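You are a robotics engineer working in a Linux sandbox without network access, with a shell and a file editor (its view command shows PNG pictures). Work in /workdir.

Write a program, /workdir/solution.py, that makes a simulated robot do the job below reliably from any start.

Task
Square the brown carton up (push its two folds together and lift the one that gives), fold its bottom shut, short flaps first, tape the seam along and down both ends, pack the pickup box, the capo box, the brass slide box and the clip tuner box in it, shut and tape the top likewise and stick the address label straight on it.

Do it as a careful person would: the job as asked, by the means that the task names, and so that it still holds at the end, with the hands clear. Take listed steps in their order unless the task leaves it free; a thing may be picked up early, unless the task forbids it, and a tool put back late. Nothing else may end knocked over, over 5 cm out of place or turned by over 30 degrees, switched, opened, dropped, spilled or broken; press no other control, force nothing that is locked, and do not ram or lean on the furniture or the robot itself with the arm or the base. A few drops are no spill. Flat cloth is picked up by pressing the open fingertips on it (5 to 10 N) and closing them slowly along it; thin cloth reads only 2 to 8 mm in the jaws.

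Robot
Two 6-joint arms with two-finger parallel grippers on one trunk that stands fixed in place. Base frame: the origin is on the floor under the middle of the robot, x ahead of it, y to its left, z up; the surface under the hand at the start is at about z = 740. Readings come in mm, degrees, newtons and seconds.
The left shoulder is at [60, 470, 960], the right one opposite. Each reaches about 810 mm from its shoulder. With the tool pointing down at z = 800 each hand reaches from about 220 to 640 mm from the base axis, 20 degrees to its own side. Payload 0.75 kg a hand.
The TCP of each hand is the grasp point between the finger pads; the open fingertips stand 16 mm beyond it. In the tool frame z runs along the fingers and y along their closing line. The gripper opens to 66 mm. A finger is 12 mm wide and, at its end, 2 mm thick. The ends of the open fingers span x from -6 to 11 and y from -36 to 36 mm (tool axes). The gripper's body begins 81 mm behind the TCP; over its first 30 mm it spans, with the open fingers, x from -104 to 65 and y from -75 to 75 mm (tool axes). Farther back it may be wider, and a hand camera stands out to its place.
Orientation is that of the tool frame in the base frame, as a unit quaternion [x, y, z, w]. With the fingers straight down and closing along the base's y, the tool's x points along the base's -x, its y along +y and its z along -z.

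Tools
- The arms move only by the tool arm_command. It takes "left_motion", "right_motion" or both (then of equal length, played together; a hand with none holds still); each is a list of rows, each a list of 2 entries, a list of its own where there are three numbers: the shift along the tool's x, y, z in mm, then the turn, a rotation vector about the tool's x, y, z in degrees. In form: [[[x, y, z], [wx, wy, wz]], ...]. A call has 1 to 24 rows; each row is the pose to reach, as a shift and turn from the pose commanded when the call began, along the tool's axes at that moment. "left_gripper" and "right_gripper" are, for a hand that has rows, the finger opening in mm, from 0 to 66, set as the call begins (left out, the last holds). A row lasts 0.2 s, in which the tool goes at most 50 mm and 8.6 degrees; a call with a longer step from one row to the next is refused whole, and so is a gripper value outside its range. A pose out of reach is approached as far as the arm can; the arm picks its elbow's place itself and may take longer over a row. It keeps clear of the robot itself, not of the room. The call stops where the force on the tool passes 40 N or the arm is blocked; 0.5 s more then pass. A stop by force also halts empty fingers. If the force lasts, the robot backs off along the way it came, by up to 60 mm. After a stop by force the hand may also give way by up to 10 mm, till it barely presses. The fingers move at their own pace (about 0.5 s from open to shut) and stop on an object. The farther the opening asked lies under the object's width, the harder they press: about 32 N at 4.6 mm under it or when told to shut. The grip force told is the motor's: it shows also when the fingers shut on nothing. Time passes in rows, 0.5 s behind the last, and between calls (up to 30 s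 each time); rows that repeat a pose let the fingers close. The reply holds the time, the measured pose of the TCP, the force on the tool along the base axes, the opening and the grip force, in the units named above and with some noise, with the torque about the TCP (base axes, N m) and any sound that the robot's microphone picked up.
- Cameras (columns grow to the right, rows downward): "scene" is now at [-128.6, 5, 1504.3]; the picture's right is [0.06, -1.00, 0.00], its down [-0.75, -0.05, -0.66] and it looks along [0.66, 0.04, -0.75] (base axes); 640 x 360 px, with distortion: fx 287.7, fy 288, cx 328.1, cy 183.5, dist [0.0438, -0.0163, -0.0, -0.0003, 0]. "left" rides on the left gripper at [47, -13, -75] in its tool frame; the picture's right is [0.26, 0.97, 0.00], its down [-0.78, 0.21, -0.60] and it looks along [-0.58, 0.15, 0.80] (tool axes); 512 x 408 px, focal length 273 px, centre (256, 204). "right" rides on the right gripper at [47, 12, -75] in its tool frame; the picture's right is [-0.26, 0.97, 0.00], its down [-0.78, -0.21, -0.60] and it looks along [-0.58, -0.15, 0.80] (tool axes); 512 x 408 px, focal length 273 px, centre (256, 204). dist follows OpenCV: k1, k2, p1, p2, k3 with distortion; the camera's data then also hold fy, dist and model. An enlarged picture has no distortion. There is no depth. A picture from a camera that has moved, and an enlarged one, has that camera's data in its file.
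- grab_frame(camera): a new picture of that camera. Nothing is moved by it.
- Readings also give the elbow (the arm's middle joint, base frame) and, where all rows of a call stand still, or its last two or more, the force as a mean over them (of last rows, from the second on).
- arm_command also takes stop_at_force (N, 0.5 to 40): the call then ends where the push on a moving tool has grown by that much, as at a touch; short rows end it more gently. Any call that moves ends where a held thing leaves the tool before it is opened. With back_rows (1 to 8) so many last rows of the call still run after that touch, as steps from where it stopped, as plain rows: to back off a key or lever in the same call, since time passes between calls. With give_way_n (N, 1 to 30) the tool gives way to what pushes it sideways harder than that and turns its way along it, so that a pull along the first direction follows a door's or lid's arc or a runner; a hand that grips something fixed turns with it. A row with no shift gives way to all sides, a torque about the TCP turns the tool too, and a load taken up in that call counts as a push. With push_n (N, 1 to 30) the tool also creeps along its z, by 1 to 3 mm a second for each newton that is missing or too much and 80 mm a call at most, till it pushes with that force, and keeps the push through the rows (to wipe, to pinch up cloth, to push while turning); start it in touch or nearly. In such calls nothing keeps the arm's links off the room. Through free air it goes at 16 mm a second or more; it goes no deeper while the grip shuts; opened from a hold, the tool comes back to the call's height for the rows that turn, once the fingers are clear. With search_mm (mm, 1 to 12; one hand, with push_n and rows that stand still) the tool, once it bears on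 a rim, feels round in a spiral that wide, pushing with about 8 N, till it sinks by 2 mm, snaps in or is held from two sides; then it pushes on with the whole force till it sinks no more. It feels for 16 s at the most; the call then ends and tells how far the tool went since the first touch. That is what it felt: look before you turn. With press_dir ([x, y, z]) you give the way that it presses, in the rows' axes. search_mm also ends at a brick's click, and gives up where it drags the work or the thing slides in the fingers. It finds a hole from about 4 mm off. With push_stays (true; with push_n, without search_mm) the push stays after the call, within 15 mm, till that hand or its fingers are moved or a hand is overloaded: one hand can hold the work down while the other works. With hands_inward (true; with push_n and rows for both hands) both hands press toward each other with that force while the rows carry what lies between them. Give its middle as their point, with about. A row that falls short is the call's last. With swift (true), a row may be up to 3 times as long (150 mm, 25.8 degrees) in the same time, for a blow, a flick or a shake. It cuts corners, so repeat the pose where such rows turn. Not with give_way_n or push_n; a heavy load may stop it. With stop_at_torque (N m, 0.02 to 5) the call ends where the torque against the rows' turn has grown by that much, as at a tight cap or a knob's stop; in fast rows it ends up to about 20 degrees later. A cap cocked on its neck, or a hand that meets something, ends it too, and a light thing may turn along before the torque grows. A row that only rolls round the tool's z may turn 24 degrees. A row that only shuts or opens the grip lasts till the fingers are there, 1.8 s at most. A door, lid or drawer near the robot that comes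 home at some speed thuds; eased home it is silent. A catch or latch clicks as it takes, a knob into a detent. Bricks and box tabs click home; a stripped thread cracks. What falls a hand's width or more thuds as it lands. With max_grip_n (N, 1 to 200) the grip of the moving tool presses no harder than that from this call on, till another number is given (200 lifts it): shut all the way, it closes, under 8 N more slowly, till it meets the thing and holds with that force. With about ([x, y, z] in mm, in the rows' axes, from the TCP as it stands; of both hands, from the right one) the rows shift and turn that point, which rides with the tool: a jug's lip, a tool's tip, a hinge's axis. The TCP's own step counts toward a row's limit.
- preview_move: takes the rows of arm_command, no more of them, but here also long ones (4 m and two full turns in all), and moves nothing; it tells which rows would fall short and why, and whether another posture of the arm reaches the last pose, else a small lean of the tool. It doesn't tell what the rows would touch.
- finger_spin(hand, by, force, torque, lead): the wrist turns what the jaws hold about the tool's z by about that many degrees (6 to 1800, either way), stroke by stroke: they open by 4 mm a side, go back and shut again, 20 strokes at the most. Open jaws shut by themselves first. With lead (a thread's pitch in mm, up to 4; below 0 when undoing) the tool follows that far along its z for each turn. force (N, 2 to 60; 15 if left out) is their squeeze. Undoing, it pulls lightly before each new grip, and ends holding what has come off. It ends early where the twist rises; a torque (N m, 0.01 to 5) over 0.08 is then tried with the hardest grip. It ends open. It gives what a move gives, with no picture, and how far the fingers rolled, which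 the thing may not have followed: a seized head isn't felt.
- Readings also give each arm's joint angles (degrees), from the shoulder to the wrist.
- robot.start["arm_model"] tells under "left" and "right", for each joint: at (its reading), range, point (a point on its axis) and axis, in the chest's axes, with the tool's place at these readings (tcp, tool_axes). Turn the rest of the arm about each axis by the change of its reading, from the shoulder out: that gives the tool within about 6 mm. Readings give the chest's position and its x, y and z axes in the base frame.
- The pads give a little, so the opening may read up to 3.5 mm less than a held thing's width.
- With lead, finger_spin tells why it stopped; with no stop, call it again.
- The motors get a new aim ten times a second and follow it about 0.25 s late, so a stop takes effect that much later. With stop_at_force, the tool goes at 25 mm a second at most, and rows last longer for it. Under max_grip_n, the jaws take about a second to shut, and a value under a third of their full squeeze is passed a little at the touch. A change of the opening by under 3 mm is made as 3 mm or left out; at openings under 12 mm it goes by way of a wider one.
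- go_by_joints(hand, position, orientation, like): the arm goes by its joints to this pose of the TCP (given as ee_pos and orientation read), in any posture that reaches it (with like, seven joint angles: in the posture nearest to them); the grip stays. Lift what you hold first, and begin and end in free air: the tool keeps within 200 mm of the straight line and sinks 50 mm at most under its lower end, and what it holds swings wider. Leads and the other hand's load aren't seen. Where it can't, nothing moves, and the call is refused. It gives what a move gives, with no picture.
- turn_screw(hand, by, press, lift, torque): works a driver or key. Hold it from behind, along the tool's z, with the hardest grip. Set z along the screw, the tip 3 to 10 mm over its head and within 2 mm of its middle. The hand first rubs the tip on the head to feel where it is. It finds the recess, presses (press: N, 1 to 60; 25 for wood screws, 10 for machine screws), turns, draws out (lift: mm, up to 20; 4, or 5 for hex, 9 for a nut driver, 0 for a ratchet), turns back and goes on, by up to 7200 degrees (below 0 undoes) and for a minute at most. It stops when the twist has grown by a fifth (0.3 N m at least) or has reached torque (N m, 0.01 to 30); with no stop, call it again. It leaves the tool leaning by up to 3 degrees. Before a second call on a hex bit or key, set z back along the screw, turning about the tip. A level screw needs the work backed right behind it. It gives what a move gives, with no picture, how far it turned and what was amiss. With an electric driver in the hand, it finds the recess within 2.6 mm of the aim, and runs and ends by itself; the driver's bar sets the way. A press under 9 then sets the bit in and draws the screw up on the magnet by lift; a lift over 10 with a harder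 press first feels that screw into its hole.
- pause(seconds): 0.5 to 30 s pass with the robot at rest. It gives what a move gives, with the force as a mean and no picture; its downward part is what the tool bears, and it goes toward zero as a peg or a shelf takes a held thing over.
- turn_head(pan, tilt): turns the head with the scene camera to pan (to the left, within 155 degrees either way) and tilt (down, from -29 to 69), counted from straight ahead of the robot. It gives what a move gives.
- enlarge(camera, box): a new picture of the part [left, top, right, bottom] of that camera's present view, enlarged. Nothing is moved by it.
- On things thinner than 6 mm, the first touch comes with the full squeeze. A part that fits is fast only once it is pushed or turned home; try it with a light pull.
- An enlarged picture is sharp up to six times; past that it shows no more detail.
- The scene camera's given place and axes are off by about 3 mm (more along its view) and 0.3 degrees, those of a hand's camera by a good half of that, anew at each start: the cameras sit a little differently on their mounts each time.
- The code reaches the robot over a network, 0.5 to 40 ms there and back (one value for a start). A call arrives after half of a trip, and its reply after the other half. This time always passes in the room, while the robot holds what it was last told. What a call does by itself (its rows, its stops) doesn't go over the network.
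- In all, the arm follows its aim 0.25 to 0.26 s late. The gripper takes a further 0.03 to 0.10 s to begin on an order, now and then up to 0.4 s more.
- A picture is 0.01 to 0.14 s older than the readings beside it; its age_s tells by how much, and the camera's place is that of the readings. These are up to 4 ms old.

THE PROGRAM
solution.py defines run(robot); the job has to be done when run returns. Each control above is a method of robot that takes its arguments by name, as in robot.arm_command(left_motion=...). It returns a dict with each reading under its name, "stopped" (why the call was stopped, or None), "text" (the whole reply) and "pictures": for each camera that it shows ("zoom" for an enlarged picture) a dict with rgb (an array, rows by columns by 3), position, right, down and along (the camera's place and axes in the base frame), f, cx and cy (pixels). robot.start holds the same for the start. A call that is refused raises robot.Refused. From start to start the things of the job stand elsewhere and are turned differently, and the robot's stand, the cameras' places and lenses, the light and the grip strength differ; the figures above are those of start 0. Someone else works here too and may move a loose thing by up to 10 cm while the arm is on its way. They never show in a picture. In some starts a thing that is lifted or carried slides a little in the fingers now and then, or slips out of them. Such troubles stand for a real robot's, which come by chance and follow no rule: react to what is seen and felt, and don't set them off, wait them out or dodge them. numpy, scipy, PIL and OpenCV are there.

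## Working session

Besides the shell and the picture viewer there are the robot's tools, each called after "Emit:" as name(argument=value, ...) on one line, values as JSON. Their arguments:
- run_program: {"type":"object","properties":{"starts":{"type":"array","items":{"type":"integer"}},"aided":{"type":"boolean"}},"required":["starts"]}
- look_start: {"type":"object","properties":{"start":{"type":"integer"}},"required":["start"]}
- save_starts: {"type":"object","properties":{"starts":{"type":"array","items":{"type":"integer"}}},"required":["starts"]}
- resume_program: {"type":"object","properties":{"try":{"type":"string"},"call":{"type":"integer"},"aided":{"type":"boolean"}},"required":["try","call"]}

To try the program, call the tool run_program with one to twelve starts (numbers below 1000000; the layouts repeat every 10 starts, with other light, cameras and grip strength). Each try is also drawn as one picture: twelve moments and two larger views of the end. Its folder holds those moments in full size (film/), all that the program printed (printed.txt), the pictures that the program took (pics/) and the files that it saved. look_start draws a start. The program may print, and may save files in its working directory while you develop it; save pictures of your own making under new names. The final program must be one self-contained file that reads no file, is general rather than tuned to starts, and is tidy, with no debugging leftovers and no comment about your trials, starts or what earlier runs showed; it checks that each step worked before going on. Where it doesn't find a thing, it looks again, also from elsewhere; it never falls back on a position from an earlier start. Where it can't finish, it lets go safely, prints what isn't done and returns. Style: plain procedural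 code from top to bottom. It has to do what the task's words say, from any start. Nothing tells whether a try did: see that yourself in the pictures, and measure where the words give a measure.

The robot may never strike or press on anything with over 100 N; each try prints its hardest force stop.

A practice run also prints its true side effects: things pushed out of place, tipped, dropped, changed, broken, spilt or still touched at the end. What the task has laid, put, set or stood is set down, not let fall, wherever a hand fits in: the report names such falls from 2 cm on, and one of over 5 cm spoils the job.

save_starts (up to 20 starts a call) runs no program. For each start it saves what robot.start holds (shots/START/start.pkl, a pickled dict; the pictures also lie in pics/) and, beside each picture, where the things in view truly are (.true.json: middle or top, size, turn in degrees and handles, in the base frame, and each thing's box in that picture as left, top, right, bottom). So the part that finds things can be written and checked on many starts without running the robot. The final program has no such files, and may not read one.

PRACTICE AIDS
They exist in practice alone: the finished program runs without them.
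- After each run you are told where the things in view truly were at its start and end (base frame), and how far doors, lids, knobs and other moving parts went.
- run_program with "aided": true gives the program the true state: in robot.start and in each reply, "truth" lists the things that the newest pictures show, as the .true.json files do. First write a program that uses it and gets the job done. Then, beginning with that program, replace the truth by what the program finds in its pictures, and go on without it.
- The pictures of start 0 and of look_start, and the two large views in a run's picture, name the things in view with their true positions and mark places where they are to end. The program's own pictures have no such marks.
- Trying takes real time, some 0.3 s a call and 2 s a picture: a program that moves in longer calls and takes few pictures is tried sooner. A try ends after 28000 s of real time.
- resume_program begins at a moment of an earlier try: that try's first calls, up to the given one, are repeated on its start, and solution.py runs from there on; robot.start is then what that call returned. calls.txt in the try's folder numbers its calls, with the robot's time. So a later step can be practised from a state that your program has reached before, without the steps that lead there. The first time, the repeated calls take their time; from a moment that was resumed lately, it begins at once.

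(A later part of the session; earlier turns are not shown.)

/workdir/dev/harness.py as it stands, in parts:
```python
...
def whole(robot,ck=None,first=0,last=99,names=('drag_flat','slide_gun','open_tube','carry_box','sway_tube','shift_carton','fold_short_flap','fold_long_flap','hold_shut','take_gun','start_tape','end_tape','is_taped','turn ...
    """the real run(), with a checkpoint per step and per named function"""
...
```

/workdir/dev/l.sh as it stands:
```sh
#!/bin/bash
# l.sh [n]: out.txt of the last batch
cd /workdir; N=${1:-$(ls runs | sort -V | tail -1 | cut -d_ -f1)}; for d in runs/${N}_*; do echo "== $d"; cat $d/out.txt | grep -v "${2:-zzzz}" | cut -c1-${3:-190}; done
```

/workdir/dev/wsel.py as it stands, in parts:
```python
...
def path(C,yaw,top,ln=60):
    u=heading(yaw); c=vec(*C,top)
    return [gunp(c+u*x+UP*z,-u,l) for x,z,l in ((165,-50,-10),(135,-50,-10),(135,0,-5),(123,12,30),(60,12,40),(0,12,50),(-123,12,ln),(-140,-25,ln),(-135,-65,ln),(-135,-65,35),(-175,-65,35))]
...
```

Emit:
run_program(starts=[120,121])

```text
start 120: the program ran to its end; ended at 1330 s after 550 calls; force stops 0; side effects: none; picture: runs/109_start120/film.png
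truly, at the start (base frame, mm): brown carton middle [452.0, 88.0, 742.0], turned -81.0 degrees; pickup box middle [623.0, 274.0, 758.0], turned -42.0 degrees; brown carton inside top [408.0, 81.0, 828.0], turned -81.0 degrees; capo box middle [549.0, -303.0, 753.0], turned 35.0 degrees; brass slide box middle [366.0, 305.0, 757.0], turned -17.0 degrees; clip tuner box middle [388.0, -270.0, 755.0], turned 7.0 degrees; address label middle [460.0, 448.0, 815.0], turned -105.0 degrees; brown carton back bottom flap middle [385.0, -94.0, 752.0], turned to 0.0 degrees (shut 90.0, open 0.0); brown carton left bottom flap middle [358.0, 109.0, 749.0], turned to 0.0 degrees (shut 90.0, open 0.0); brown carton left wall middle [447.0, 122.0, 749.0], turned to 2.0 degrees (shut 90.0, open 0.0); brown carton back wall middle [477.0, -80.0, 752.0], turned to 178.0 degrees (shut 90.0, open 0.0); brown carton front bottom flap middle [359.0, 74.0, 742.0], turned to 0.0 degrees (shut 90.0, open 0.0); brown carton left top flap middle [536.0, 136.0, 749.0], turned to 0.0 degrees (shut 90.0, open 0.0); brown carton front top flap middle [545.0, 102.0, 742.0], turned to 0.0 degrees (shut 90.0, open 0.0); brown carton back top flap middle [570.0, -66.0, 752.0], turned to 0.0 degrees (shut 90.0, open 0.0); label feeder middle [485.0, 441.0, 777.0], turned -105.0 degrees
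truly, at the end (base frame, mm): brown carton middle [447.0, 9.0, 792.0], turned -39.0 degrees; brass slide box middle [431.0, -91.0, 790.0], turned 141.0 degrees; address label middle [419.0, -28.0, 846.0], turned -129.0 degrees; label feeder middle [485.0, 441.0, 777.0], turned -105.0 degrees; red tape gun middle [523.0, -436.0, 769.0], turned 6.0 degrees
truly, parts that move: brown carton back bottom flap turns from 90 (shut) to 0 (open) degrees: 0 at the start, -1.7 to 90.3 on the way, 90 at the end; brown carton left bottom flap turns from 90 (shut) to 0 (open) degrees: 0 at the start, 0 to 120.2 on the way, 89.7 at the end; brown carton left wall turns from 90 (shut) to 0 (open) degrees: 2 at the start, 2 to 135 on the way, 89.6 at the end; brown carton back wall turns from 90 (shut) to 0 (open) degrees: 178 at the start, 45 to 178 on the way, 90.4 at the end; brown carton front bottom flap turns from 90 (shut) to 0 (open) degrees: 0 at the start, 0 to 90.3 on the way, 90 at the end; brown carton left top flap turns from 90 (shut) to 0 (open) degrees: 0 at the start, 0 to 106.6 on the way, 90 at the end; brown carton front top flap turns from 90 (shut) to 0 (open) degrees: 0 at the start, -2.1 to 90.3 on the way, 90.2 at the end; brown carton back top flap turns from 90 (shut) to 0 (open) degrees: 0 at the start, -2.6 to 90.3 on the way, 89.9 at the end
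Done: the carton is packed, taped and labelled.

start 121: the program ran to its end; ended at 1355 s after 592 calls; force stops 0; side effects: none; picture: runs/109_start121/film.png
truly, at the start (base frame, mm): brown carton middle [394.0, 128.0, 742.0], turned -119.0 degrees; pickup box middle [364.0, 333.0, 758.0], turned -177.0 degrees; brown carton inside top [355.0, 149.0, 828.0], turned -119.0 degrees; capo box middle [449.0, -220.0, 753.0], turned 6.0 degrees; brass slide box middle [233.0, 295.0, 757.0], turned -11.0 degrees; clip tuner box middle [233.0, -230.0, 755.0], turned -13.0 degrees; address label middle [399.0, 472.0, 815.0], turned -66.0 degrees; label feeder middle [423.0, 483.0, 777.0], turned -66.0 degrees; brown carton back wall middle [313.0, -21.0, 752.0], turned to 178.0 degrees (shut 90.0, open 0.0); brown carton back top flap middle [395.0, -66.0, 752.0], turned to 0.0 degrees (shut 90.0, open 0.0); brown carton back bottom flap middle [231.0, 23.0, 752.0], turned to 0.0 degrees (shut 90.0, open 0.0); brown carton front top flap middle [477.0, 83.0, 742.0], turned to 0.0 degrees (shut 90.0, open 0.0); brown carton left wall middle [411.0, 159.0, 749.0], turned to 2.0 degrees (shut 90.0, open 0.0); brown carton left top flap middle [490.0, 116.0, 749.0], turned to 0.0 degrees (shut 90.0, open 0.0); brown carton front bottom flap middle [312.0, 173.0, 742.0], turned to 0.0 degrees (shut 90.0, open 0.0); brown carton left bottom flap middle [332.0, 202.0, 749.0], turned to 0.0 degrees (shut 90.0, open 0.0)
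truly, at the end (base frame, mm): brown carton middle [438.0, 20.0, 792.0], turned -38.0 degrees; brass slide box middle [423.0, -83.0, 790.0], turned 141.0 degrees; address label middle [418.0, -25.0, 845.0], turned -129.0 degrees; label feeder middle [422.0, 483.0, 777.0], turned -66.0 degrees; red tape gun middle [408.0, -401.0, 769.0], turned -10.0 degrees
truly, parts that move: brown carton back wall turns from 90 (shut) to 0 (open) degrees: 178 at the start, 45 to 178 on the way, 90.5 at the end; brown carton back top flap turns from 90 (shut) to 0 (open) degrees: 0 at the start, -0.9 to 90.3 on the way, 89.9 at the end; brown carton back bottom flap turns from 90 (shut) to 0 (open) degrees: 0 at the start, -1.5 to 90.3 on the way, 90 at the end; brown carton front top flap turns from 90 (shut) to 0 (open) degrees: 0 at the start, -1.7 to 90.3 on the way, 90.2 at the end; brown carton left wall turns from 90 (shut) to 0 (open) degrees: 2 at the start, 2 to 135 on the way, 89.5 at the end; brown carton left top flap turns from 90 (shut) to 0 (open) degrees: 0 at the start, 0 to 106.7 on the way, 90 at the end; brown carton front bottom flap turns from 90 (shut) to 0 (open) degrees: 0 at the start, 0 to 90.3 on the way, 90 at the end; brown carton left bottom flap turns from 90 (shut) to 0 (open) degrees: 0 at the start, 0 to 120.3 on the way, 89.7 at the end
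Done: the carton is packed, taped and labelled.
```

View /workdir/runs/109_start120/film.png

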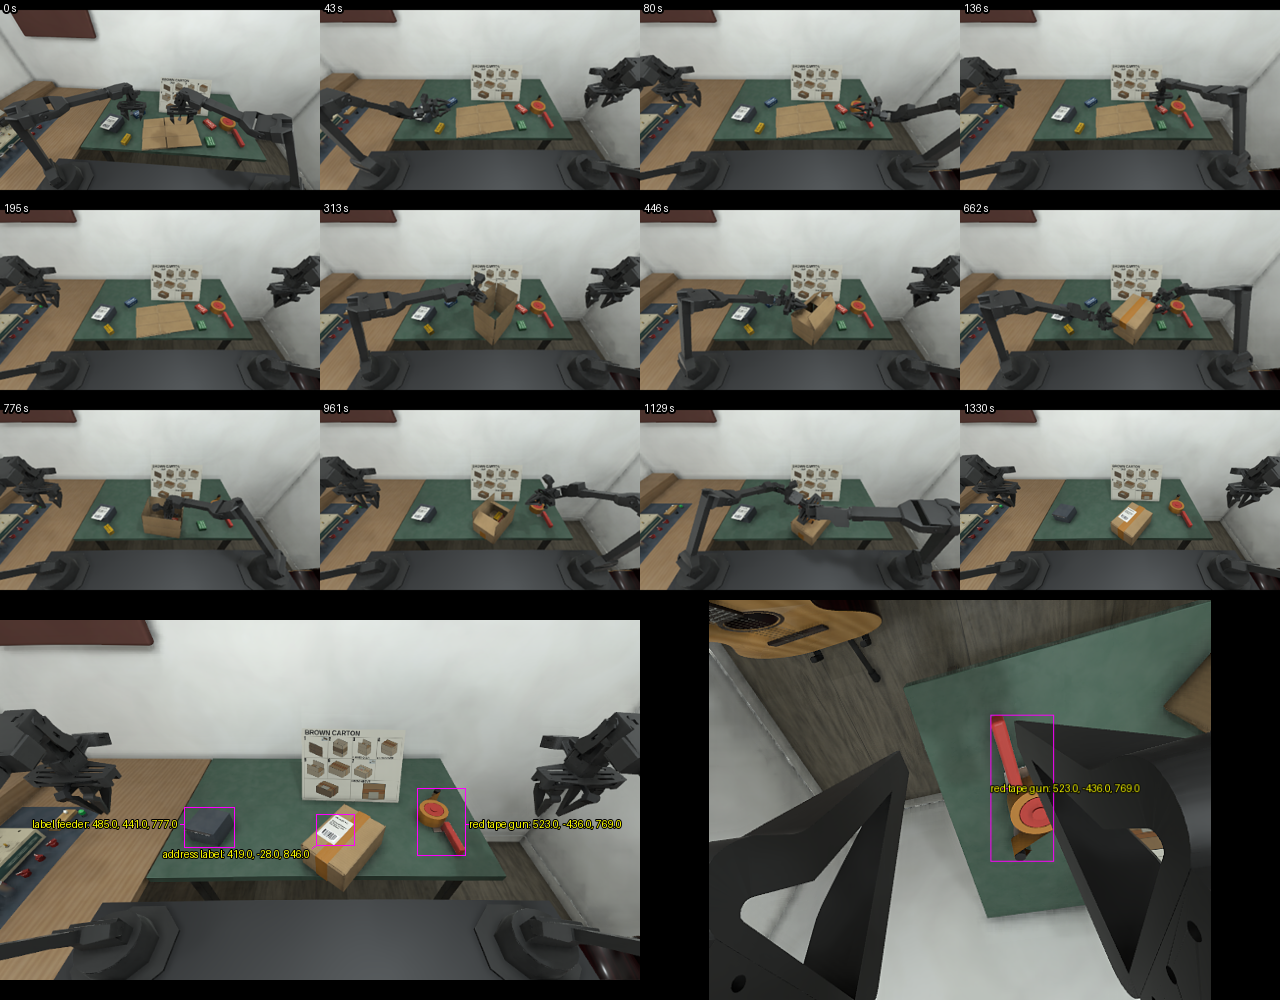

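```bash
cd /workdir; cp solution.py tmp/solution_v1.py; ls runs/109_start120 runs/109_start120/film
```

```text
runs/109_start120:
calls.txt
film
film.png
pics
printed.txt
solution.py

runs/109_start120/film:
00_0s.png
01_43s.png
02_80s.png
03_136s.png
04_195s.png
05_313s.png
06_446s.png
07_662s.png
08_776s.png
09_961s.png
10_1129s.png
11_1330s.png
```

```bash
cd /workdir; cat > tmp/whole.py <<'E'
import sys; sys.path.insert(0,'/workdir/dev')
from harness import *
def run(robot): whole(robot)
E
cp tmp/whole.py solution.py
```

```text
(no output)
```

Emit:
run_program(starts=[122,123,124,125,126,127,128,129,132,138], aided=true)

```text
start 122: the program ran to its end; ended at 1555 s after 651 calls; force stops 0; side effects: none; picture: runs/110_start122/film.png
truly, at the start (base frame, mm): brown carton middle [420.0, 71.0, 742.0], turned -101.0 degrees; pickup box middle [352.0, 341.0, 758.0], turned -58.0 degrees; brown carton inside top [377.0, 80.0, 828.0], turned -101.0 degrees; capo box middle [453.0, -356.0, 753.0], turned -169.0 degrees; brass slide box middle [680.0, 151.0, 757.0], turned -177.0 degrees; clip tuner box middle [350.0, -270.0, 755.0], turned -77.0 degrees; address label middle [565.0, 333.0, 815.0], turned -66.0 degrees; brown carton back wall middle [389.0, -96.0, 752.0], turned to 178.0 degrees (shut 90.0, open 0.0); brown carton back bottom flap middle [297.0, -78.0, 752.0], turned to 0.0 degrees (shut 90.0, open 0.0); brown carton back top flap middle [481.0, -113.0, 752.0], turned to 0.0 degrees (shut 90.0, open 0.0); brown carton front bottom flap middle [328.0, 89.0, 742.0], turned to 0.0 degrees (shut 90.0, open 0.0); brown carton left wall middle [427.0, 106.0, 749.0], turned to 2.0 degrees (shut 90.0, open 0.0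); brown carton left bottom flap middle [339.0, 122.0, 749.0], turned to 0.0 degrees (shut 90.0, open 0.0); label feeder middle [589.0, 344.0, 777.0], turned -66.0 degrees; brown carton front top flap middle [513.0, 54.0, 742.0], turned to 0.0 degrees (shut 90.0, open 0.0); brown carton left top flap middle [515.0, 89.0, 749.0], turned to 0.0 degrees (shut 90.0, open 0.0)
truly, at the end (base frame, mm): brown carton middle [454.0, 13.0, 792.0], turned -38.0 degrees; brass slide box middle [436.0, -87.0, 790.0], turned 140.0 degrees; address label middle [426.0, -24.0, 845.0], turned -128.0 degrees; red tape gun middle [539.0, -484.0, 769.0], turned -1.0 degrees
truly, parts that move: brown carton back wall turns from 90 (shut) to 0 (open) degrees: 178 at the start, 45 to 178 on the way, 90.7 at the end; brown carton back bottom flap turns from 90 (shut) to 0 (open) degrees: 0 at the start, -2 to 90.3 on the way, 90 at the end; brown carton back top flap turns from 90 (shut) to 0 (open) degrees: 0 at the start, -2.8 to 90.3 on the way, 89.9 at the end; brown carton front bottom flap turns from 90 (shut) to 0 (open) degrees: 0 at the start, 0 to 90.3 on the way, 90 at the end; brown carton left wall turns from 90 (shut) to 0 (open) degrees: 2 at the start, 2 to 135 on the way, 89.3 at the end; brown carton left bottom flap turns from 90 (shut) to 0 (open) degrees: 0 at the start, 0 to 119.9 on the way, 89.7 at the end; brown carton front top flap turns from 90 (shut) to 0 (open) degrees: 0 at the start, -1.7 to 90.3 on the way, 90.2 at the end; brown carton left top flap turns from 90 (shut) to 0 (open) degrees: 0 at the start, 0 to 105.9 on the way, 90 at the end

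start 123: the program ran to its end; ended at 1361 s after 607 calls; force stops 0; side effects: none; picture: runs/110_start123/film.png
truly, at the start (base frame, mm): brown carton middle [440.0, 135.0, 742.0], turned -90.0 degrees; pickup box middle [465.0, 320.0, 758.0], turned -2.0 degrees; brown carton inside top [395.0, 135.0, 828.0], turned -90.0 degrees; capo box middle [465.0, -218.0, 753.0], turned 2.0 degrees; brass slide box middle [353.0, 358.0, 757.0], turned -42.0 degrees; clip tuner box middle [340.0, -225.0, 755.0], turned 4.0 degrees; address label middle [475.0, 440.0, 815.0], turned -90.0 degrees; brown carton back bottom flap middle [346.0, -35.0, 752.0], turned to 0.0 degrees (shut 90.0, open 0.0); brown carton left bottom flap middle [350.0, 170.0, 749.0], turned to 0.0 degrees (shut 90.0, open 0.0); label feeder middle [501.0, 440.0, 777.0], turned -90.0 degrees; brown carton left wall middle [440.0, 170.0, 749.0], turned to 2.0 degrees (shut 90.0, open 0.0); brown carton back wall middle [440.0, -35.0, 752.0], turned to 178.0 degrees (shut 90.0, open 0.0); brown carton front bottom flap middle [346.0, 135.0, 742.0], turned to 0.0 degrees (shut 90.0, open 0.0); brown carton left top flap middle [530.0, 170.0, 749.0], turned to 0.0 degrees (shut 90.0, open 0.0); brown carton back top flap middle [534.0, -35.0, 752.0], turned to 0.0 degrees (shut 90.0, open 0.0); brown carton front top flap middle [534.0, 135.0, 742.0], turned to 0.0 degrees (shut 90.0, open 0.0)
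truly, at the end (base frame, mm): brown carton middle [454.0, 4.0, 792.0], turned -39.0 degrees; brass slide box middle [363.0, -41.0, 800.0], turned 140.0 degrees; address label middle [428.0, -34.0, 845.0], turned -129.0 degrees; red tape gun middle [478.0, -351.0, 769.0], turned 10.0 degrees
truly, parts that move: brown carton back bottom flap turns from 90 (shut) to 0 (open) degrees: 0 at the start, -1.5 to 90.3 on the way, 90 at the end; brown carton left bottom flap turns from 90 (shut) to 0 (open) degrees: 0 at the start, 0 to 118.9 on the way, 89.7 at the end; brown carton left wall turns from 90 (shut) to 0 (open) degrees: 2 at the start, 2 to 135 on the way, 89.6 at the end; brown carton back wall turns from 90 (shut) to 0 (open) degrees: 178 at the start, 45 to 178 on the way, 90.4 at the end; brown carton front bottom flap turns from 90 (shut) to 0 (open) degrees: 0 at the start, 0 to 90.3 on the way, 90 at the end; brown carton left top flap turns from 90 (shut) to 0 (open) degrees: 0 at the start, 0 to 103.6 on the way, 89.9 at the end; brown carton back top flap turns from 90 (shut) to 0 (open) degrees: 0 at the start, -3 to 90.3 on the way, 89.9 at the end; brown carton front top flap turns from 90 (shut) to 0 (open) degrees: 0 at the start, -1.7 to 90.3 on the way, 90.2 at the end

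start 124: the program ran to its end; ended at 1702 s after 699 calls; force stops 0; side effects: none; picture: runs/110_start124/film.png
truly, at the start (base frame, mm): pickup box middle [402.0, 328.0, 758.0], turned -13.0 degrees; brown carton inside top [326.0, 102.0, 828.0], turned -91.0 degrees; capo box middle [461.0, -228.0, 753.0], turned 4.0 degrees; brass slide box middle [346.0, 428.0, 757.0], turned 152.0 degrees; clip tuner box middle [343.0, -226.0, 755.0], turned 158.0 degrees; address label middle [558.0, 421.0, 815.0], turned -121.0 degrees; brown carton back wall middle [368.0, -68.0, 752.0], turned to 178.0 degrees (shut 90.0, open 0.0); brown carton back bottom flap middle [274.0, -67.0, 752.0], turned to 0.0 degrees (shut 90.0, open 0.0); brown carton back top flap middle [461.0, -70.0, 752.0], turned to 0.0 degrees (shut 90.0, open 0.0); brown carton front bottom flap middle [277.0, 103.0, 742.0], turned to 0.0 degrees (shut 90.0, open 0.0); brown carton left wall middle [371.0, 137.0, 749.0], turned to 2.0 degrees (shut 90.0, open 0.0); brown carton left bottom flap middle [281.0, 138.0, 749.0], turned to 0.0 degrees (shut 90.0, open 0.0); brown carton front top flap middle [465.0, 100.0, 742.0], turned to 0.0 degrees (shut 90.0, open 0.0); brown carton left top flap middle [461.0, 135.0, 749.0], turned to 0.0 degrees (shut 90.0, open 0.0); carton leaflet middle [729.0, 24.0, 873.0], turned -92.0 degrees; label feeder middle [581.0, 408.0, 777.0], turned -121.0 degrees
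truly, at the end (base frame, mm): brown carton middle [451.0, 5.0, 792.0], turned -39.0 degrees; brass slide box middle [438.0, -96.0, 790.0], turned -39.0 degrees; address label middle [424.0, -31.0, 846.0], turned -128.0 degrees; red tape gun middle [511.0, -383.0, 769.0], turned 22.0 degrees
truly, parts that move: brown carton back wall turns from 90 (shut) to 0 (open) degrees: 178 at the start, 45 to 178 on the way, 90.6 at the end; brown carton back bottom flap turns from 90 (shut) to 0 (open) degrees: 0 at the start, -1.7 to 90.3 on the way, 90 at the end; brown carton back top flap turns from 90 (shut) to 0 (open) degrees: 0 at the start, -3.1 to 90.3 on the way, 90 at the end; brown carton front bottom flap turns from 90 (shut) to 0 (open) degrees: 0 at the start, 0 to 90.3 on the way, 90 at the end; brown carton left wall turns from 90 (shut) to 0 (open) degrees: 2 at the start, 2 to 135 on the way, 89.4 at the end; brown carton left bottom flap turns from 90 (shut) to 0 (open) degrees: 0 at the start, 0 to 121 on the way, 89.7 at the end; brown carton front top flap turns from 90 (shut) to 0 (open) degrees: 0 at the start, -2 to 90.3 on the way, 90.3 at the end; brown carton left top flap turns from 90 (shut) to 0 (open) degrees: 0 at the start, 0 to 106.6 on the way, 90 at the end

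start 125: the program ran to its end; ended at 1837 s after 786 calls; force stops 0; side effects: none; picture: runs/110_start125/film.png
truly, at the start (base frame, mm): brown carton middle [490.0, 135.0, 742.0], turned -90.0 degrees; pickup box middle [515.0, 320.0, 758.0], turned -2.0 degrees; brown carton inside top [445.0, 135.0, 828.0], turned -90.0 degrees; capo box middle [515.0, -218.0, 753.0], turned 2.0 degrees; brass slide box middle [379.0, 356.0, 757.0], turned -10.0 degrees; clip tuner box middle [390.0, -225.0, 755.0], turned 4.0 degrees; address label middle [525.0, 440.0, 815.0], turned -90.0 degrees; brown carton back bottom flap middle [396.0, -35.0, 752.0], turned to 0.0 degrees (shut 90.0, open 0.0); brown carton front bottom flap middle [396.0, 135.0, 742.0], turned to 0.0 degrees (shut 90.0, open 0.0); brown carton back wall middle [490.0, -35.0, 752.0], turned to 178.0 degrees (shut 90.0, open 0.0); brown carton left bottom flap middle [400.0, 170.0, 749.0], turned to 0.0 degrees (shut 90.0, open 0.0); label feeder middle [551.0, 440.0, 777.0], turned -90.0 degrees; brown carton left wall middle [490.0, 170.0, 749.0], turned to 2.0 degrees (shut 90.0, open 0.0); brown carton back top flap middle [584.0, -35.0, 752.0], turned to 0.0 degrees (shut 90.0, open 0.0); brown carton left top flap middle [580.0, 170.0, 749.0], turned to 0.0 degrees (shut 90.0, open 0.0); brown carton front top flap middle [584.0, 135.0, 742.0], turned to 0.0 degrees (shut 90.0, open 0.0)
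truly, at the end (base frame, mm): brown carton middle [402.0, 80.0, 792.0], turned -23.0 degrees; brass slide box middle [409.0, -19.0, 764.0], turned 157.0 degrees; address label middle [525.0, 440.0, 815.0], turned -90.0 degrees; label feeder middle [551.0, 440.0, 777.0], turned -90.0 degrees
truly, parts that move: brown carton back bottom flap turns from 90 (shut) to 0 (open) degrees: 0 at the start, -1.8 to 90.3 on the way, 90 at the end; brown carton front bottom flap turns from 90 (shut) to 0 (open) degrees: 0 at the start, 0 to 90.3 on the way, 90 at the end; brown carton back wall turns from 90 (shut) to 0 (open) degrees: 178 at the start, 45 to 178 on the way, 90.5 at the end; brown carton left bottom flap turns from 90 (shut) to 0 (open) degrees: 0 at the start, 0 to 120.8 on the way, 89.7 at the end; brown carton left wall turns from 90 (shut) to 0 (open) degrees: 2 at the start, 2 to 135 on the way, 89.5 at the end; brown carton back top flap turns from 90 (shut) to 0 (open) degrees: 0 at the start, -2.4 to 90.3 on the way, 89.8 at the end; brown carton left top flap turns from 90 (shut) to 0 (open) degrees: 0 at the start, 0 to 106.1 on the way, 89.7 at the end; brown carton front top flap turns from 90 (shut) to 0 (open) degrees: 0 at the start, -2.5 to 90.3 on the way, 89.9 at the end

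start 126: the program ran to its end; ended at 1315 s after 573 calls; force stops 0; side effects: none; picture: runs/110_start126/film.png
truly, at the start (base frame, mm): pickup box middle [508.0, 316.0, 758.0], turned 30.0 degrees; brown carton inside top [432.0, 107.0, 828.0], turned -96.0 degrees; capo box middle [403.0, -223.0, 753.0], turned -11.0 degrees; brass slide box middle [394.0, 286.0, 757.0], turned -25.0 degrees; clip tuner box middle [306.0, -239.0, 755.0], turned -98.0 degrees; address label middle [440.0, 471.0, 815.0], turned -74.0 degrees; brown carton back bottom flap middle [366.0, -57.0, 752.0], turned to 0.0 degrees (shut 90.0, open 0.0); brown carton back wall middle [459.0, -67.0, 752.0], turned to 178.0 degrees (shut 90.0, open 0.0); brown carton front bottom flap middle [383.0, 112.0, 742.0], turned to 0.0 degrees (shut 90.0, open 0.0); brown carton left bottom flap middle [390.0, 147.0, 749.0], turned to 0.0 degrees (shut 90.0, open 0.0); brown carton back top flap middle [552.0, -76.0, 752.0], turned to 0.0 degrees (shut 90.0, open 0.0); brown carton left wall middle [480.0, 137.0, 749.0], turned to 2.0 degrees (shut 90.0, open 0.0); brown carton front top flap middle [570.0, 93.0, 742.0], turned to 0.0 degrees (shut 90.0, open 0.0); brown carton left top flap middle [569.0, 128.0, 749.0], turned to 0.0 degrees (shut 90.0, open 0.0); label feeder middle [465.0, 478.0, 777.0], turned -74.0 degrees; red tape gun middle [523.0, -354.0, 769.0], turned 3.0 degrees
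truly, at the end (base frame, mm): brown carton middle [451.0, 7.0, 792.0], turned -39.0 degrees; brass slide box middle [434.0, -94.0, 790.0], turned -40.0 degrees; clip tuner box middle [354.0, -30.0, 798.0], turned -41.0 degrees; address label middle [425.0, -30.0, 846.0], turned -128.0 degrees
truly, parts that move: brown carton back bottom flap turns from 90 (shut) to 0 (open) degrees: 0 at the start, -2.1 to 90.3 on the way, 90 at the end; brown carton back wall turns from 90 (shut) to 0 (open) degrees: 178 at the start, 45 to 178 on the way, 90.4 at the end; brown carton front bottom flap turns from 90 (shut) to 0 (open) degrees: 0 at the start, 0 to 90.3 on the way, 90 at the end; brown carton left bottom flap turns from 90 (shut) to 0 (open) degrees: 0 at the start, 0 to 118.7 on the way, 89.7 at the end; brown carton back top flap turns from 90 (shut) to 0 (open) degrees: 0 at the start, -3.1 to 90.3 on the way, 89.9 at the end; brown carton left wall turns from 90 (shut) to 0 (open) degrees: 2 at the start, 2 to 135 on the way, 89.6 at the end; brown carton front top flap turns from 90 (shut) to 0 (open) degrees: 0 at the start, -1.2 to 90.3 on the way, 90.2 at the end; brown carton left top flap turns from 90 (shut) to 0 (open) degrees: 0 at the start, 0 to 106.4 on the way, 89.9 at the end

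start 127: the program ran to its end; ended at 1507 s after 671 calls; force stops 0; side effects: none; picture: runs/110_start127/film.png
truly, at the start (base frame, mm): brown carton middle [390.0, 135.0, 742.0], turned -90.0 degrees; pickup box middle [314.0, 406.0, 758.0], turned -5.0 degrees; brown carton inside top [345.0, 135.0, 828.0], turned -90.0 degrees; capo box middle [415.0, -218.0, 753.0], turned 2.0 degrees; brass slide box middle [384.0, 296.0, 757.0], turned 150.0 degrees; clip tuner box middle [290.0, -225.0, 755.0], turned 4.0 degrees; address label middle [425.0, 440.0, 815.0], turned -90.0 degrees; brown carton back wall middle [390.0, -35.0, 752.0], turned to 178.0 degrees (shut 90.0, open 0.0); brown carton back bottom flap middle [296.0, -35.0, 752.0], turned to 0.0 degrees (shut 90.0, open 0.0); brown carton back top flap middle [484.0, -35.0, 752.0], turned to 0.0 degrees (shut 90.0, open 0.0); label feeder middle [451.0, 440.0, 777.0], turned -90.0 degrees; brown carton front bottom flap middle [296.0, 135.0, 742.0], turned to 0.0 degrees (shut 90.0, open 0.0); brown carton left wall middle [390.0, 170.0, 749.0], turned to 2.0 degrees (shut 90.0, open 0.0); brown carton left bottom flap middle [300.0, 170.0, 749.0], turned to 0.0 degrees (shut 90.0, open 0.0); brown carton front top flap middle [484.0, 135.0, 742.0], turned to 0.0 degrees (shut 90.0, open 0.0); brown carton left top flap middle [480.0, 170.0, 749.0], turned to 0.0 degrees (shut 90.0, open 0.0)
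truly, at the end (base frame, mm): brass slide box middle [437.0, -88.0, 790.0], turned -39.0 degrees; address label middle [425.0, 440.0, 815.0], turned -90.0 degrees; label feeder middle [451.0, 440.0, 777.0], turned -90.0 degrees
truly, parts that move: brown carton back wall turns from 90 (shut) to 0 (open) degrees: 178 at the start, 45 to 178 on the way, 90.4 at the end; brown carton back bottom flap turns from 90 (shut) to 0 (open) degrees: 0 at the start, -1.9 to 90.3 on the way, 90 at the end; brown carton back top flap turns from 90 (shut) to 0 (open) degrees: 0 at the start, -3.7 to 90.3 on the way, 53.3 at the end; brown carton front bottom flap turns from 90 (shut) to 0 (open) degrees: 0 at the start, 0 to 90.3 on the way, 90 at the end; brown carton left wall turns from 90 (shut) to 0 (open) degrees: 2 at the start, 2 to 135 on the way, 89.6 at the end; brown carton left bottom flap turns from 90 (shut) to 0 (open) degrees: 0 at the start, 0 to 118.6 on the way, 89.7 at the end; brown carton front top flap turns from 90 (shut) to 0 (open) degrees: 0 at the start, -2.3 to 90.3 on the way, 52.2 at the end; brown carton left top flap turns from 90 (shut) to 0 (open) degrees: 0 at the start, 0 to 105.7 on the way, 87.7 at the end

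start 128: the program ran to its end; ended at 957 s after 465 calls; force stops 1, the hardest at 42 N; side effects: none; picture: runs/110_start128/film.png
truly, at the start (base frame, mm): brown carton middle [340.0, 135.0, 742.0], turned -90.0 degrees; pickup box middle [365.0, 320.0, 758.0], turned -2.0 degrees; brown carton inside top [295.0, 135.0, 828.0], turned -90.0 degrees; capo box middle [365.0, -218.0, 753.0], turned 2.0 degrees; brass slide box middle [241.0, 356.0, 757.0], turned -155.0 degrees; clip tuner box middle [240.0, -225.0, 755.0], turned 4.0 degrees; address label middle [375.0, 440.0, 815.0], turned -90.0 degrees; brown carton back bottom flap middle [246.0, -35.0, 752.0], turned to 0.0 degrees (shut 90.0, open 0.0); brown carton back wall middle [340.0, -35.0, 752.0], turned to 178.0 degrees (shut 90.0, open 0.0); brown carton front bottom flap middle [246.0, 135.0, 742.0], turned to 0.0 degrees (shut 90.0, open 0.0); brown carton left bottom flap middle [250.0, 170.0, 749.0], turned to 0.0 degrees (shut 90.0, open 0.0); brown carton back top flap middle [434.0, -35.0, 752.0], turned to 0.0 degrees (shut 90.0, open 0.0); brown carton left wall middle [340.0, 170.0, 749.0], turned to 2.0 degrees (shut 90.0, open 0.0); brown carton front top flap middle [434.0, 135.0, 742.0], turned to 0.0 degrees (shut 90.0, open 0.0); brown carton left top flap middle [430.0, 170.0, 749.0], turned to 0.0 degrees (shut 90.0, open 0.0); label feeder middle [401.0, 440.0, 777.0], turned -90.0 degrees
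truly, at the end (base frame, mm): brown carton middle [488.0, -16.0, 792.0], turned -101.0 degrees; brass slide box middle [284.0, 406.0, 757.0], turned -151.0 degrees; clip tuner box middle [261.0, -282.0, 755.0], turned -1.0 degrees; address label middle [375.0, 440.0, 815.0], turned -90.0 degrees; label feeder middle [401.0, 440.0, 777.0], turned -90.0 degrees; red tape gun middle [361.0, -351.0, 769.0], turned 9.0 degrees
truly, parts that move: brown carton back bottom flap turns from 90 (shut) to 0 (open) degrees: 0 at the start, -2 to 90.3 on the way, 90.1 at the end; brown carton back wall turns from 90 (shut) to 0 (open) degrees: 178 at the start, 45 to 178 on the way, 90.6 at the end; brown carton front bottom flap turns from 90 (shut) to 0 (open) degrees: 0 at the start, 0 to 90.3 on the way, 90.1 at the end; brown carton left bottom flap turns from 90 (shut) to 0 (open) degrees: 0 at the start, 0 to 120.6 on the way, 89.8 at the end; brown carton back top flap turns from 90 (shut) to 0 (open) degrees: 0 at the start, -3.1 to 3.8 on the way, 0.6 at the end; brown carton left wall turns from 90 (shut) to 0 (open) degrees: 2 at the start, 2 to 135 on the way, 89.4 at the end; brown carton front top flap turns from 90 (shut) to 0 (open) degrees: 0 at the start, -2 to 2.6 on the way, 0.6 at the end; brown carton left top flap turns from 90 (shut) to 0 (open) degrees: 0 at the start, 0 to 0 on the way, 0 at the end

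start 129: the program ran to its end; ended at 1406 s after 616 calls; force stops 0; side effects: none; picture: runs/110_start129/film.png
truly, at the start (base frame, mm): brown carton middle [427.0, 97.0, 742.0], turned -90.0 degrees; pickup box middle [424.0, 334.0, 758.0], turned 10.0 degrees; brown carton inside top [382.0, 98.0, 828.0], turned -90.0 degrees; capo box middle [505.0, -227.0, 753.0], turned 5.0 degrees; brass slide box middle [317.0, 352.0, 757.0], turned 159.0 degrees; clip tuner box middle [310.0, -243.0, 755.0], turned -8.0 degrees; address label middle [582.0, 398.0, 815.0], turned -91.0 degrees; brown carton back bottom flap middle [331.0, -72.0, 752.0], turned to 0.0 degrees (shut 90.0, open 0.0); brown carton back wall middle [425.0, -73.0, 752.0], turned to 178.0 degrees (shut 90.0, open 0.0); label feeder middle [608.0, 398.0, 777.0], turned -91.0 degrees; brown carton back top flap middle [519.0, -74.0, 752.0], turned to 0.0 degrees (shut 90.0, open 0.0); brown carton front bottom flap middle [333.0, 98.0, 742.0], turned to 0.0 degrees (shut 90.0, open 0.0); brown carton left bottom flap middle [337.0, 133.0, 749.0], turned to 0.0 degrees (shut 90.0, open 0.0); brown carton left wall middle [427.0, 132.0, 749.0], turned to 2.0 degrees (shut 90.0, open 0.0); brown carton left top flap middle [517.0, 132.0, 749.0], turned to 0.0 degrees (shut 90.0, open 0.0); brown carton front top flap middle [520.0, 96.0, 742.0], turned to 0.0 degrees (shut 90.0, open 0.0)
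truly, at the end (base frame, mm): brown carton middle [456.0, 3.0, 792.0], turned -40.0 degrees; brass slide box middle [438.0, -100.0, 790.0], turned -40.0 degrees; address label middle [428.0, -34.0, 845.0], turned -129.0 degrees
truly, parts that move: brown carton back bottom flap turns from 90 (shut) to 0 (open) degrees: 0 at the start, -1.5 to 90.3 on the way, 90 at the end; brown carton back wall turns from 90 (shut) to 0 (open) degrees: 178 at the start, 45 to 178 on the way, 90.4 at the end; brown carton back top flap turns from 90 (shut) to 0 (open) degrees: 0 at the start, -2.9 to 90.3 on the way, 89.9 at the end; brown carton front bottom flap turns from 90 (shut) to 0 (open) degrees: 0 at the start, 0 to 90.3 on the way, 90 at the end; brown carton left bottom flap turns from 90 (shut) to 0 (open) degrees: 0 at the start, 0 to 117 on the way, 89.7 at the end; brown carton left wall turns from 90 (shut) to 0 (open) degrees: 2 at the start, 2 to 135 on the way, 89.6 at the end; brown carton left top flap turns from 90 (shut) to 0 (open) degrees: 0 at the start, 0 to 105 on the way, 89.9 at the end; brown carton front top flap turns from 90 (shut) to 0 (open) degrees: 0 at the start, -1.8 to 90.3 on the way, 90.2 at the end

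start 132: the program ran to its end; ended at 1394 s after 607 calls; force stops 0; side effects: none; picture: runs/110_start132/film.png
truly, at the start (base frame, mm): pickup box middle [352.0, 341.0, 758.0], turned -57.0 degrees; brown carton inside top [377.0, 80.0, 828.0], turned -101.0 degrees; capo box middle [453.0, -356.0, 753.0], turned -169.0 degrees; brass slide box middle [680.0, 151.0, 757.0], turned -177.0 degrees; clip tuner box middle [350.0, -269.0, 755.0], turned -77.0 degrees; address label middle [565.0, 333.0, 815.0], turned -66.0 degrees; brown carton back bottom flap middle [297.0, -78.0, 752.0], turned to 0.0 degrees (shut 90.0, open 0.0); brown carton back wall middle [389.0, -95.0, 752.0], turned to 178.0 degrees (shut 90.0, open 0.0); brown carton left bottom flap middle [338.0, 123.0, 749.0], turned to 0.0 degrees (shut 90.0, open 0.0); brown carton back top flap middle [482.0, -113.0, 752.0], turned to 0.0 degrees (shut 90.0, open 0.0); brown carton left wall middle [427.0, 106.0, 749.0], turned to 2.0 degrees (shut 90.0, open 0.0); brown carton front bottom flap middle [328.0, 89.0, 742.0], turned to 0.0 degrees (shut 90.0, open 0.0); brown carton left top flap middle [515.0, 90.0, 749.0], turned to 0.0 degrees (shut 90.0, open 0.0); brown carton front top flap middle [513.0, 54.0, 742.0], turned to 0.0 degrees (shut 90.0, open 0.0); label feeder middle [589.0, 344.0, 777.0], turned -66.0 degrees; carton leaflet middle [734.0, -151.0, 873.0], turned -107.0 degrees
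truly, at the end (base frame, mm): brown carton middle [454.0, 20.0, 792.0], turned -37.0 degrees; brass slide box middle [440.0, -76.0, 790.0], turned 144.0 degrees; address label middle [429.0, -15.0, 845.0], turned -127.0 degrees; red tape gun middle [535.0, -488.0, 769.0], turned -1.0 degrees
truly, parts that move: brown carton back bottom flap turns from 90 (shut) to 0 (open) degrees: 0 at the start, -2.5 to 90.3 on the way, 90 at the end; brown carton back wall turns from 90 (shut) to 0 (open) degrees: 178 at the start, 45 to 178 on the way, 90.4 at the end; brown carton left bottom flap turns from 90 (shut) to 0 (open) degrees: 0 at the start, 0 to 120.9 on the way, 89.7 at the end; brown carton back top flap turns from 90 (shut) to 0 (open) degrees: 0 at the start, -2.5 to 90.3 on the way, 89.9 at the end; brown carton left wall turns from 90 (shut) to 0 (open) degrees: 2 at the start, 2 to 135 on the way, 89.6 at the end; brown carton front bottom flap turns from 90 (shut) to 0 (open) degrees: 0 at the start, 0 to 90.3 on the way, 90 at the end; brown carton left top flap turns from 90 (shut) to 0 (open) degrees: 0 at the start, 0 to 106.6 on the way, 90 at the end; brown carton front top flap turns from 90 (shut) to 0 (open) degrees: 0 at the start, -2.3 to 90.3 on the way, 90.2 at the end

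start 138: the program ran to its end; ended at 1435 s after 636 calls; force stops 0; side effects: none; picture: runs/110_start138/film.png
truly, at the start (base frame, mm): brown carton middle [340.0, 135.0, 742.0], turned -90.0 degrees; pickup box middle [365.0, 320.0, 758.0], turned -2.0 degrees; brown carton inside top [295.0, 135.0, 828.0], turned -90.0 degrees; capo box middle [365.0, -218.0, 753.0], turned 2.0 degrees; brass slide box middle [241.0, 356.0, 757.0], turned -155.0 degrees; clip tuner box middle [240.0, -225.0, 755.0], turned 4.0 degrees; address label middle [375.0, 440.0, 815.0], turned -90.0 degrees; brown carton back wall middle [340.0, -35.0, 752.0], turned to 178.0 degrees (shut 90.0, open 0.0); brown carton back top flap middle [434.0, -35.0, 752.0], turned to 0.0 degrees (shut 90.0, open 0.0); brown carton back bottom flap middle [246.0, -35.0, 752.0], turned to 0.0 degrees (shut 90.0, open 0.0); label feeder middle [401.0, 440.0, 777.0], turned -90.0 degrees; brown carton front top flap middle [434.0, 135.0, 742.0], turned to 0.0 degrees (shut 90.0, open 0.0); brown carton left wall middle [340.0, 170.0, 749.0], turned to 2.0 degrees (shut 90.0, open 0.0); brown carton front bottom flap middle [246.0, 135.0, 742.0], turned to 0.0 degrees (shut 90.0, open 0.0); brown carton left top flap middle [430.0, 170.0, 749.0], turned to 0.0 degrees (shut 90.0, open 0.0); brown carton left bottom flap middle [250.0, 170.0, 749.0], turned to 0.0 degrees (shut 90.0, open 0.0)
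truly, at the end (base frame, mm): brown carton middle [450.0, 16.0, 792.0], turned -38.0 degrees; brass slide box middle [435.0, -88.0, 790.0], turned -37.0 degrees; clip tuner box middle [363.0, -24.0, 798.0], turned -40.0 degrees; address label middle [426.0, -26.0, 845.0], turned -129.0 degrees; label feeder middle [401.0, 440.0, 777.0], turned -90.0 degrees; red tape gun middle [360.0, -361.0, 769.0], turned 9.0 degrees
truly, parts that move: brown carton back wall turns from 90 (shut) to 0 (open) degrees: 178 at the start, 45 to 178 on the way, 90.4 at the end; brown carton back top flap turns from 90 (shut) to 0 (open) degrees: 0 at the start, -3.1 to 90.3 on the way, 90 at the end; brown carton back bottom flap turns from 90 (shut) to 0 (open) degrees: 0 at the start, -1.5 to 90.3 on the way, 90 at the end; brown carton front top flap turns from 90 (shut) to 0 (open) degrees: 0 at the start, -2.3 to 90.3 on the way, 90.3 at the end; brown carton left wall turns from 90 (shut) to 0 (open) degrees: 2 at the start, 2 to 135 on the way, 89.6 at the end; brown carton front bottom flap turns from 90 (shut) to 0 (open) degrees: 0 at the start, 0 to 90.3 on the way, 90 at the end; brown carton left top flap turns from 90 (shut) to 0 (open) degrees: 0 at the start, 0 to 106.5 on the way, 90 at the end; brown carton left bottom flap turns from 90 (shut) to 0 (open) degrees: 0 at the start, 0 to 119.5 on the way, 89.7 at the end
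```

```bash
cd /workdir; dev/l.sh "" zzzz 300
```

```text
== runs/110_start122
72 s2 80:(pickup) 102:(clip t) 124:open_tube(14)=[(383,90,740|-79.8) 95.29] 142:sway_tube(146) 152:sway_tube(145)  @[406 -48] -78.0
158 s3 
171 s4 174:short(0) 182:short(2) 190:long(3) 204:long(1) 214:hold_shut 220:take_gun 233:start_tape 241:end_tape 266:is_taped=False 271:hold_shut 278:take_gun 291:start_tape(9) 299:end_tape(9) 327:is_taped=True  @[ 364 -161] -35.0
334 s5 338:turn_over 
355 s6 366:(pickup) 398:(capo) EXC pack_boxes>need 
Trouble in the step 'pack the boxes': the brass slide box is out of reach.
435 s6 446:(brass ) 471:(clip t) 
491 s7 494:shift_carton 505:short(0) 513:short(2) 521:long(3) 536:long(1) 546:hold_shut 553:take_gun 566:start_tape 574:end_tape 598:is_taped=True  @[454  11] -38.0
605 s8 606:take_label 624:label_error=[ 1.8 -0.1 -1.7] 
632 s9 635:label_error=[ 0.  -2.3  0.3] 
Done: the carton is packed, taped and labelled.
== runs/110_start123
73 s2 81:(pickup) 103:(capo) 125:(brass ) 148:(clip t) 169:drag_flat 178:open_tube(14)=[(388,93,740|-80.2) 93.57] 196:sway_tube(146) 206:sway_tube(145)  @[409 -50] -76.0
212 s3 
225 s4 228:short(0) 236:short(2) 244:long(3) 258:long(1) 268:hold_shut 274:take_gun 287:start_tape 295:end_tape 317:is_taped=True  @[ 351 -150] -38.0
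324 s5 328:turn_over 
345 s6 350:(pickup) 376:(capo) 402:(brass ) 428:(clip t) 
448 s7 451:shift_carton 462:short(0) 470:short(2) 478:long(3) 493:long(1) 503:hold_shut 510:take_gun 523:start_tape 531:end_tape 552:is_taped=True  @[455   2] -39.0
559 s8 560:take_label 579:label_error=[ 5.2  0.  -0.2] 
588 s9 591:label_error=[ 2.3 -1.8 -0.2] 
Done: the carton is packed, taped and labelled.
== runs/110_start124
72 s2 80:(pickup) 105:(capo) 127:(clip t) 150:open_tube(14)=[(383,89,740|-80.8) 95.90] 168:sway_tube(146) 178:sway_tube(145) rw=87 @[399 -54] -81.0
184 s3 
197 s4 200:short(0) 208:short(2) 216:long(3) 230:long(1) 240:hold_shut 246:take_gun 259:start_tape 267:end_tape! EXC <lambda>>seal>tape_seam>end_tape>roll>move>need  @[ 328 -136] -41.0
Trouble in the step 'shut and tape its bottom': the right hand cannot reach far enough.
287 s4 290:hold_shut 296:take_gun 309:start_tape 317:end_tape! EXC <lambda>>seal>tape_seam>end_tape>roll>move>need  @[ 328 -132] -41.0
Trouble in the step 'shut and tape its bottom': the right hand cannot reach far enough.
337 s4 340:hold_shut 346:take_gun 359:start_tape 367:end_tape 392:is_taped=True  @[ 331 -137] -39.0
399 s5 403:turn_over 
420 s6 425:(pickup) 451:(capo) 477:(brass ) 505:(clip t) 
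525 s7 528:shift_carton 539:short(0) 547:short(2) 555:long(3) 570:long(1) 580:hold_shut 587:take_gun 600:start_tape 608:end_tape 633:slide_gun 643:is_taped=True  @[451   4] -39.0
652 s8 653:take_label 671:label_error=[ 3.5  1.5 -1.3] 
680 s9 683:label_error=[ 0.4 -0.2  0.3] 
Done: the carton is packed, taped and labelled.
== runs/110_start125
73 s2 81:(pickup) 106:(capo) 128:(brass ) 153:(clip t) 174:drag_flat 183:open_tube(14)=[(390,90,740|-80.8) 95.00] 201:sway_tube(146) 211:sway_tube(145)  @[405 -55] -81.0
217 s3 
230 s4 233:short(0) 241:short(2) 249:long(3) 263:long(1) 273:hold_shut 279:take_gun 292:start_tape 300:end_tape 321:is_taped=True  @[ 346 -133] -38.0
328 s5 332:turn_over 
349 s6 354:(pickup) 380:(capo) 404:(brass ) 431:(clip t) 456:(clip t) 
  [545] STOP stopped in row 8 (right hand): the held thing left the tool
476 s7 479:shift_carton 490:short(0) 498:short(2) 506:long(3) 521:long(1) 531:hold_shut 538:take_gun EXC <lambda>>seal>tape_seam>need btf=84 ftf=85 @[0 0] None
Trouble in the step 'shut and tape its top': the tape gun was lost.
567 s7 570:hold_shut 577:take_gun 589:start_tape 597:end_tape 619:is_taped=False 624:hold_shut 631:take_gun 643:start_tape(9) 651:end_tape(9) 676:is_taped=False 681:hold_shut 688:take_gun 700:start_tape(10) 708:end_tape(10) 733:is_taped=False EXC <lambda>>seal  @[402  77] -24.0
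Trouble in the step 'shut and tape its top': the tape did not stick all along the seam and down both ends.
  [756] STOP stopped in row 9 (right hand): the held thing left the tool
739 s7 742:hold_shut 749:take_gun EXC <lambda>>seal>tape_seam>need  @[0 0] None
Trouble in the step 'shut and tape its top': the tape gun was lost.
Not done: shut and tape its top; lay the label on it; press the label down.
== runs/110_start126
72 s2 80:(pickup) 102:(capo) 126:(clip t) 147:open_tube(14)=[(387,88,740|-80.1) 96.27] 165:sway_tube(146) 175:sway_tube(145)  @[404 -57] -81.0
181 s3 
194 s4 197:short(0) 205:short(2) 213:long(3) 227:long(1) 237:hold_shut 243:take_gun 256:start_tape 264:end_tape 286:is_taped=True  @[ 338 -134] -40.0
293 s5 297:turn_over 
314 s6 319:(pickup) 346:(capo) 372:(brass ) 397:(clip t) 
417 s7 420:shift_carton 431:short(0) 439:short(2) 447:long(3) 462:long(1) 472:hold_shut 479:take_gun 491:start_tape 499:end_tape 520:is_taped=True  @[451   5] -39.0
527 s8 528:take_label 546:label_error=[ 5.   1.5 -1. ] 
554 s9 557:label_error=[ 2.2 -0.5  0.4] 
Done: the carton is packed, taped and labelled.
== runs/110_start127
72 s2 80:(pickup) 102:(capo) 124:(brass ) 146:(clip t) 167:drag_flat 176:open_tube(14)=[(383,90,740|-82.0) 92.65] 194:sway_tube(146) 204:sway_tube(145)  @[397 -42] -81.0
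210 s3 
223 s4 226:short(0) 234:short(2) 242:long(3) 255:shift_carton 264:long(1) 274:hold_shut 280:take_gun 293:start_tape 301:end_tape! EXC <lambda>>seal>tape_seam>end_tape>roll>move>need  @[ 345 -142] -40.0
Trouble in the step 'shut and tape its bottom': the right hand cannot reach far enough.
319 s4 322:hold_shut 328:take_gun 341:start_tape 349:end_tape 370:is_taped=True  @[ 351 -147] -39.0
377 s5 381:turn_over 
398 s6 403:(pickup) 429:(capo) 455:(brass ) 481:(clip t) 503:(clip t) 
  [594] STOP stopped in row 13 (right hand): the held thing left the tool
  [594] heard : thud
523 s7 526:shift_carton 537:short(0) 545:short(2) 553:long(3) 568:long(1) 578:hold_shut 585:take_gun EXC <lambda>>seal>tape_seam>need ftf=85 btf=85 @[450   8] -39.0
Trouble in the step 'shut and tape its top': the tape gun was lost.
618 s7 623:hold_shut 630:take_gun! EXC <lambda>>seal>tape_seam>take_gun>see_gun>need ftf=78 btf=78 @[0 0] None
Trouble in the step 'shut and tape its top': the tape gun was not found.
645 s7 648:hold_shut 655:take_gun! EXC <lambda>>seal>tape_seam>take_gun>see_gun>need ftf=78 btf=78 @[0 0] None
Trouble in the step 'shut and tape its top': the tape gun was not found.
Not done: shut and tape its top; lay the label on it; press the label down.
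== runs/110_start128
71 s2 79:(pickup) 101:(capo) 125:(clip t) 148:drag_flat 157:open_tube(14)=[(389,92,740|-80.7) 94.61] 175:sway_tube(146) 185:sway_tube(145)  @[406 -45] -79.0
191 s3 
204 s4 207:short(0) 215:short(2) 223:long(3) 237:long(1) 247:hold_shut 254:slide_gun 253:take_gun 275:start_tape 283:end_tape 304:slide_gun 314:is_taped=True  @[ 352 -142] -38.0
321 s5 325:turn_over 
342 s6 347:(pickup) 373:(capo) 399:carry_box! EXC pack_boxes>carry_box>travel>need 
Trouble in the step 'pack the boxes': there is no free way for the left hand.
417 s6 422:carry_box! EXC pack_boxes>carry_box>travel>need 
Trouble in the step 'pack the boxes': there is no free way for the left hand.
  [436] STOP stopped in row 1 (left hand): at 42 N
441 s6 446:carry_box! EXC pack_boxes>carry_box>travel>need 
Trouble in the step 'pack the boxes': there is no free way for the left hand.
Not done: pack the boxes; shut and tape its top; lay the label on it; press the label down.
== runs/110_start129
72 s2 80:(pickup) 103:(brass ) 127:(clip t) 151:(capo) 172:open_tube(14)=[(388,95,740|-80.5) 91.30] 190:sway_tube(146) 200:sway_tube(145)  @[410 -44] -78.0
206 s3 
219 s4 222:short(0) 230:short(2) 238:long(3) 252:shift_carton 261:long(1) 271:hold_shut 277:take_gun 290:start_tape 298:end_tape 323:is_taped=True  @[ 354 -140] -40.0
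330 s5 334:turn_over 
351 s6 356:(pickup) 382:(capo) 408:(brass ) 434:(clip t) 
454 s7 457:shift_carton 468:short(0) 476:short(2) 484:long(3) 499:long(1) 509:hold_shut 516:take_gun 529:start_tape 537:end_tape 561:is_taped=True  @[457   2] -40.0
568 s8 569:take_label 588:label_error=[ 1.4 -1.5  1.2] 
597 s9 600:label_error=[ 1.1 -1.7  0.2] 
Done: the carton is packed, taped and labelled.
== runs/110_start132
72 s2 80:(pickup) 102:(clip t) 124:open_tube(14)=[(384,89,740|-80.2) 95.87] 142:sway_tube(146) 152:sway_tube(145)  @[409 -48] -77.0
158 s3 
171 s4 174:short(0) 182:short(2) 190:long(3) 204:long(1) 214:hold_shut 220:take_gun 233:start_tape 241:end_tape 267:is_taped=True  @[ 352 -140] -37.0
274 s5 278:turn_over 
295 s6 306:(pickup) 338:(capo) EXC pack_boxes>need 
Trouble in the step 'pack the boxes': the brass slide box is out of reach.
375 s6 EXC pack_boxes>need 
Trouble in the step 'pack the boxes': the brass slide box is out of reach.
391 s6 402:(brass ) 427:(clip t) 
447 s7 450:shift_carton 461:short(0) 469:short(2) 477:long(3) 492:long(1) 502:hold_shut 509:take_gun 522:start_tape 530:end_tape 554:is_taped=True  @[453  17] -38.0
561 s8 562:take_label 580:label_error=[ 3.2  3.5 -0.7] 
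588 s9 591:label_error=[0.5 1.7 0.2] 
Done: the carton is packed, taped and labelled.
== runs/110_start138
  [90] STOP stopped in row 24 (left hand): the held thing left the tool
  [90] heard : thud
71 s2 79:(pickup) 98:(capo) 120:(brass ) 142:(clip t) 165:drag_flat 174:open_tube(14)=[(389,91,740|-81.0) 93.36] 192:sway_tube(146) 202:sway_tube(145)  @[405 -42] -78.0
208 s3 
221 s4 224:short(0) 232:short(2) 240:long(3) 254:long(1) 264:hold_shut 271:slide_gun 270:take_gun 292:start_tape 300:end_tape 320:slide_gun 330:is_taped=True  @[ 341 -134] -40.0
337 s5 341:turn_over 
358 s6 363:(pickup) 389:(capo) 415:(brass ) 440:(clip t) 
461 s7 464:shift_carton 475:short(0) 483:short(2) 491:long(3) 506:long(1) 516:hold_shut 524:slide_gun 523:take_gun 545:start_tape 553:end_tape 573:slide_gun 583:is_taped=True  @[450  15] -38.0
590 s8 591:take_label 609:label_error=[ 8.5 -2.  -0.5] 
617 s9 620:label_error=[ 5.4 -3.1 -1.3] 
Done: the carton is packed, taped and labelled.
```

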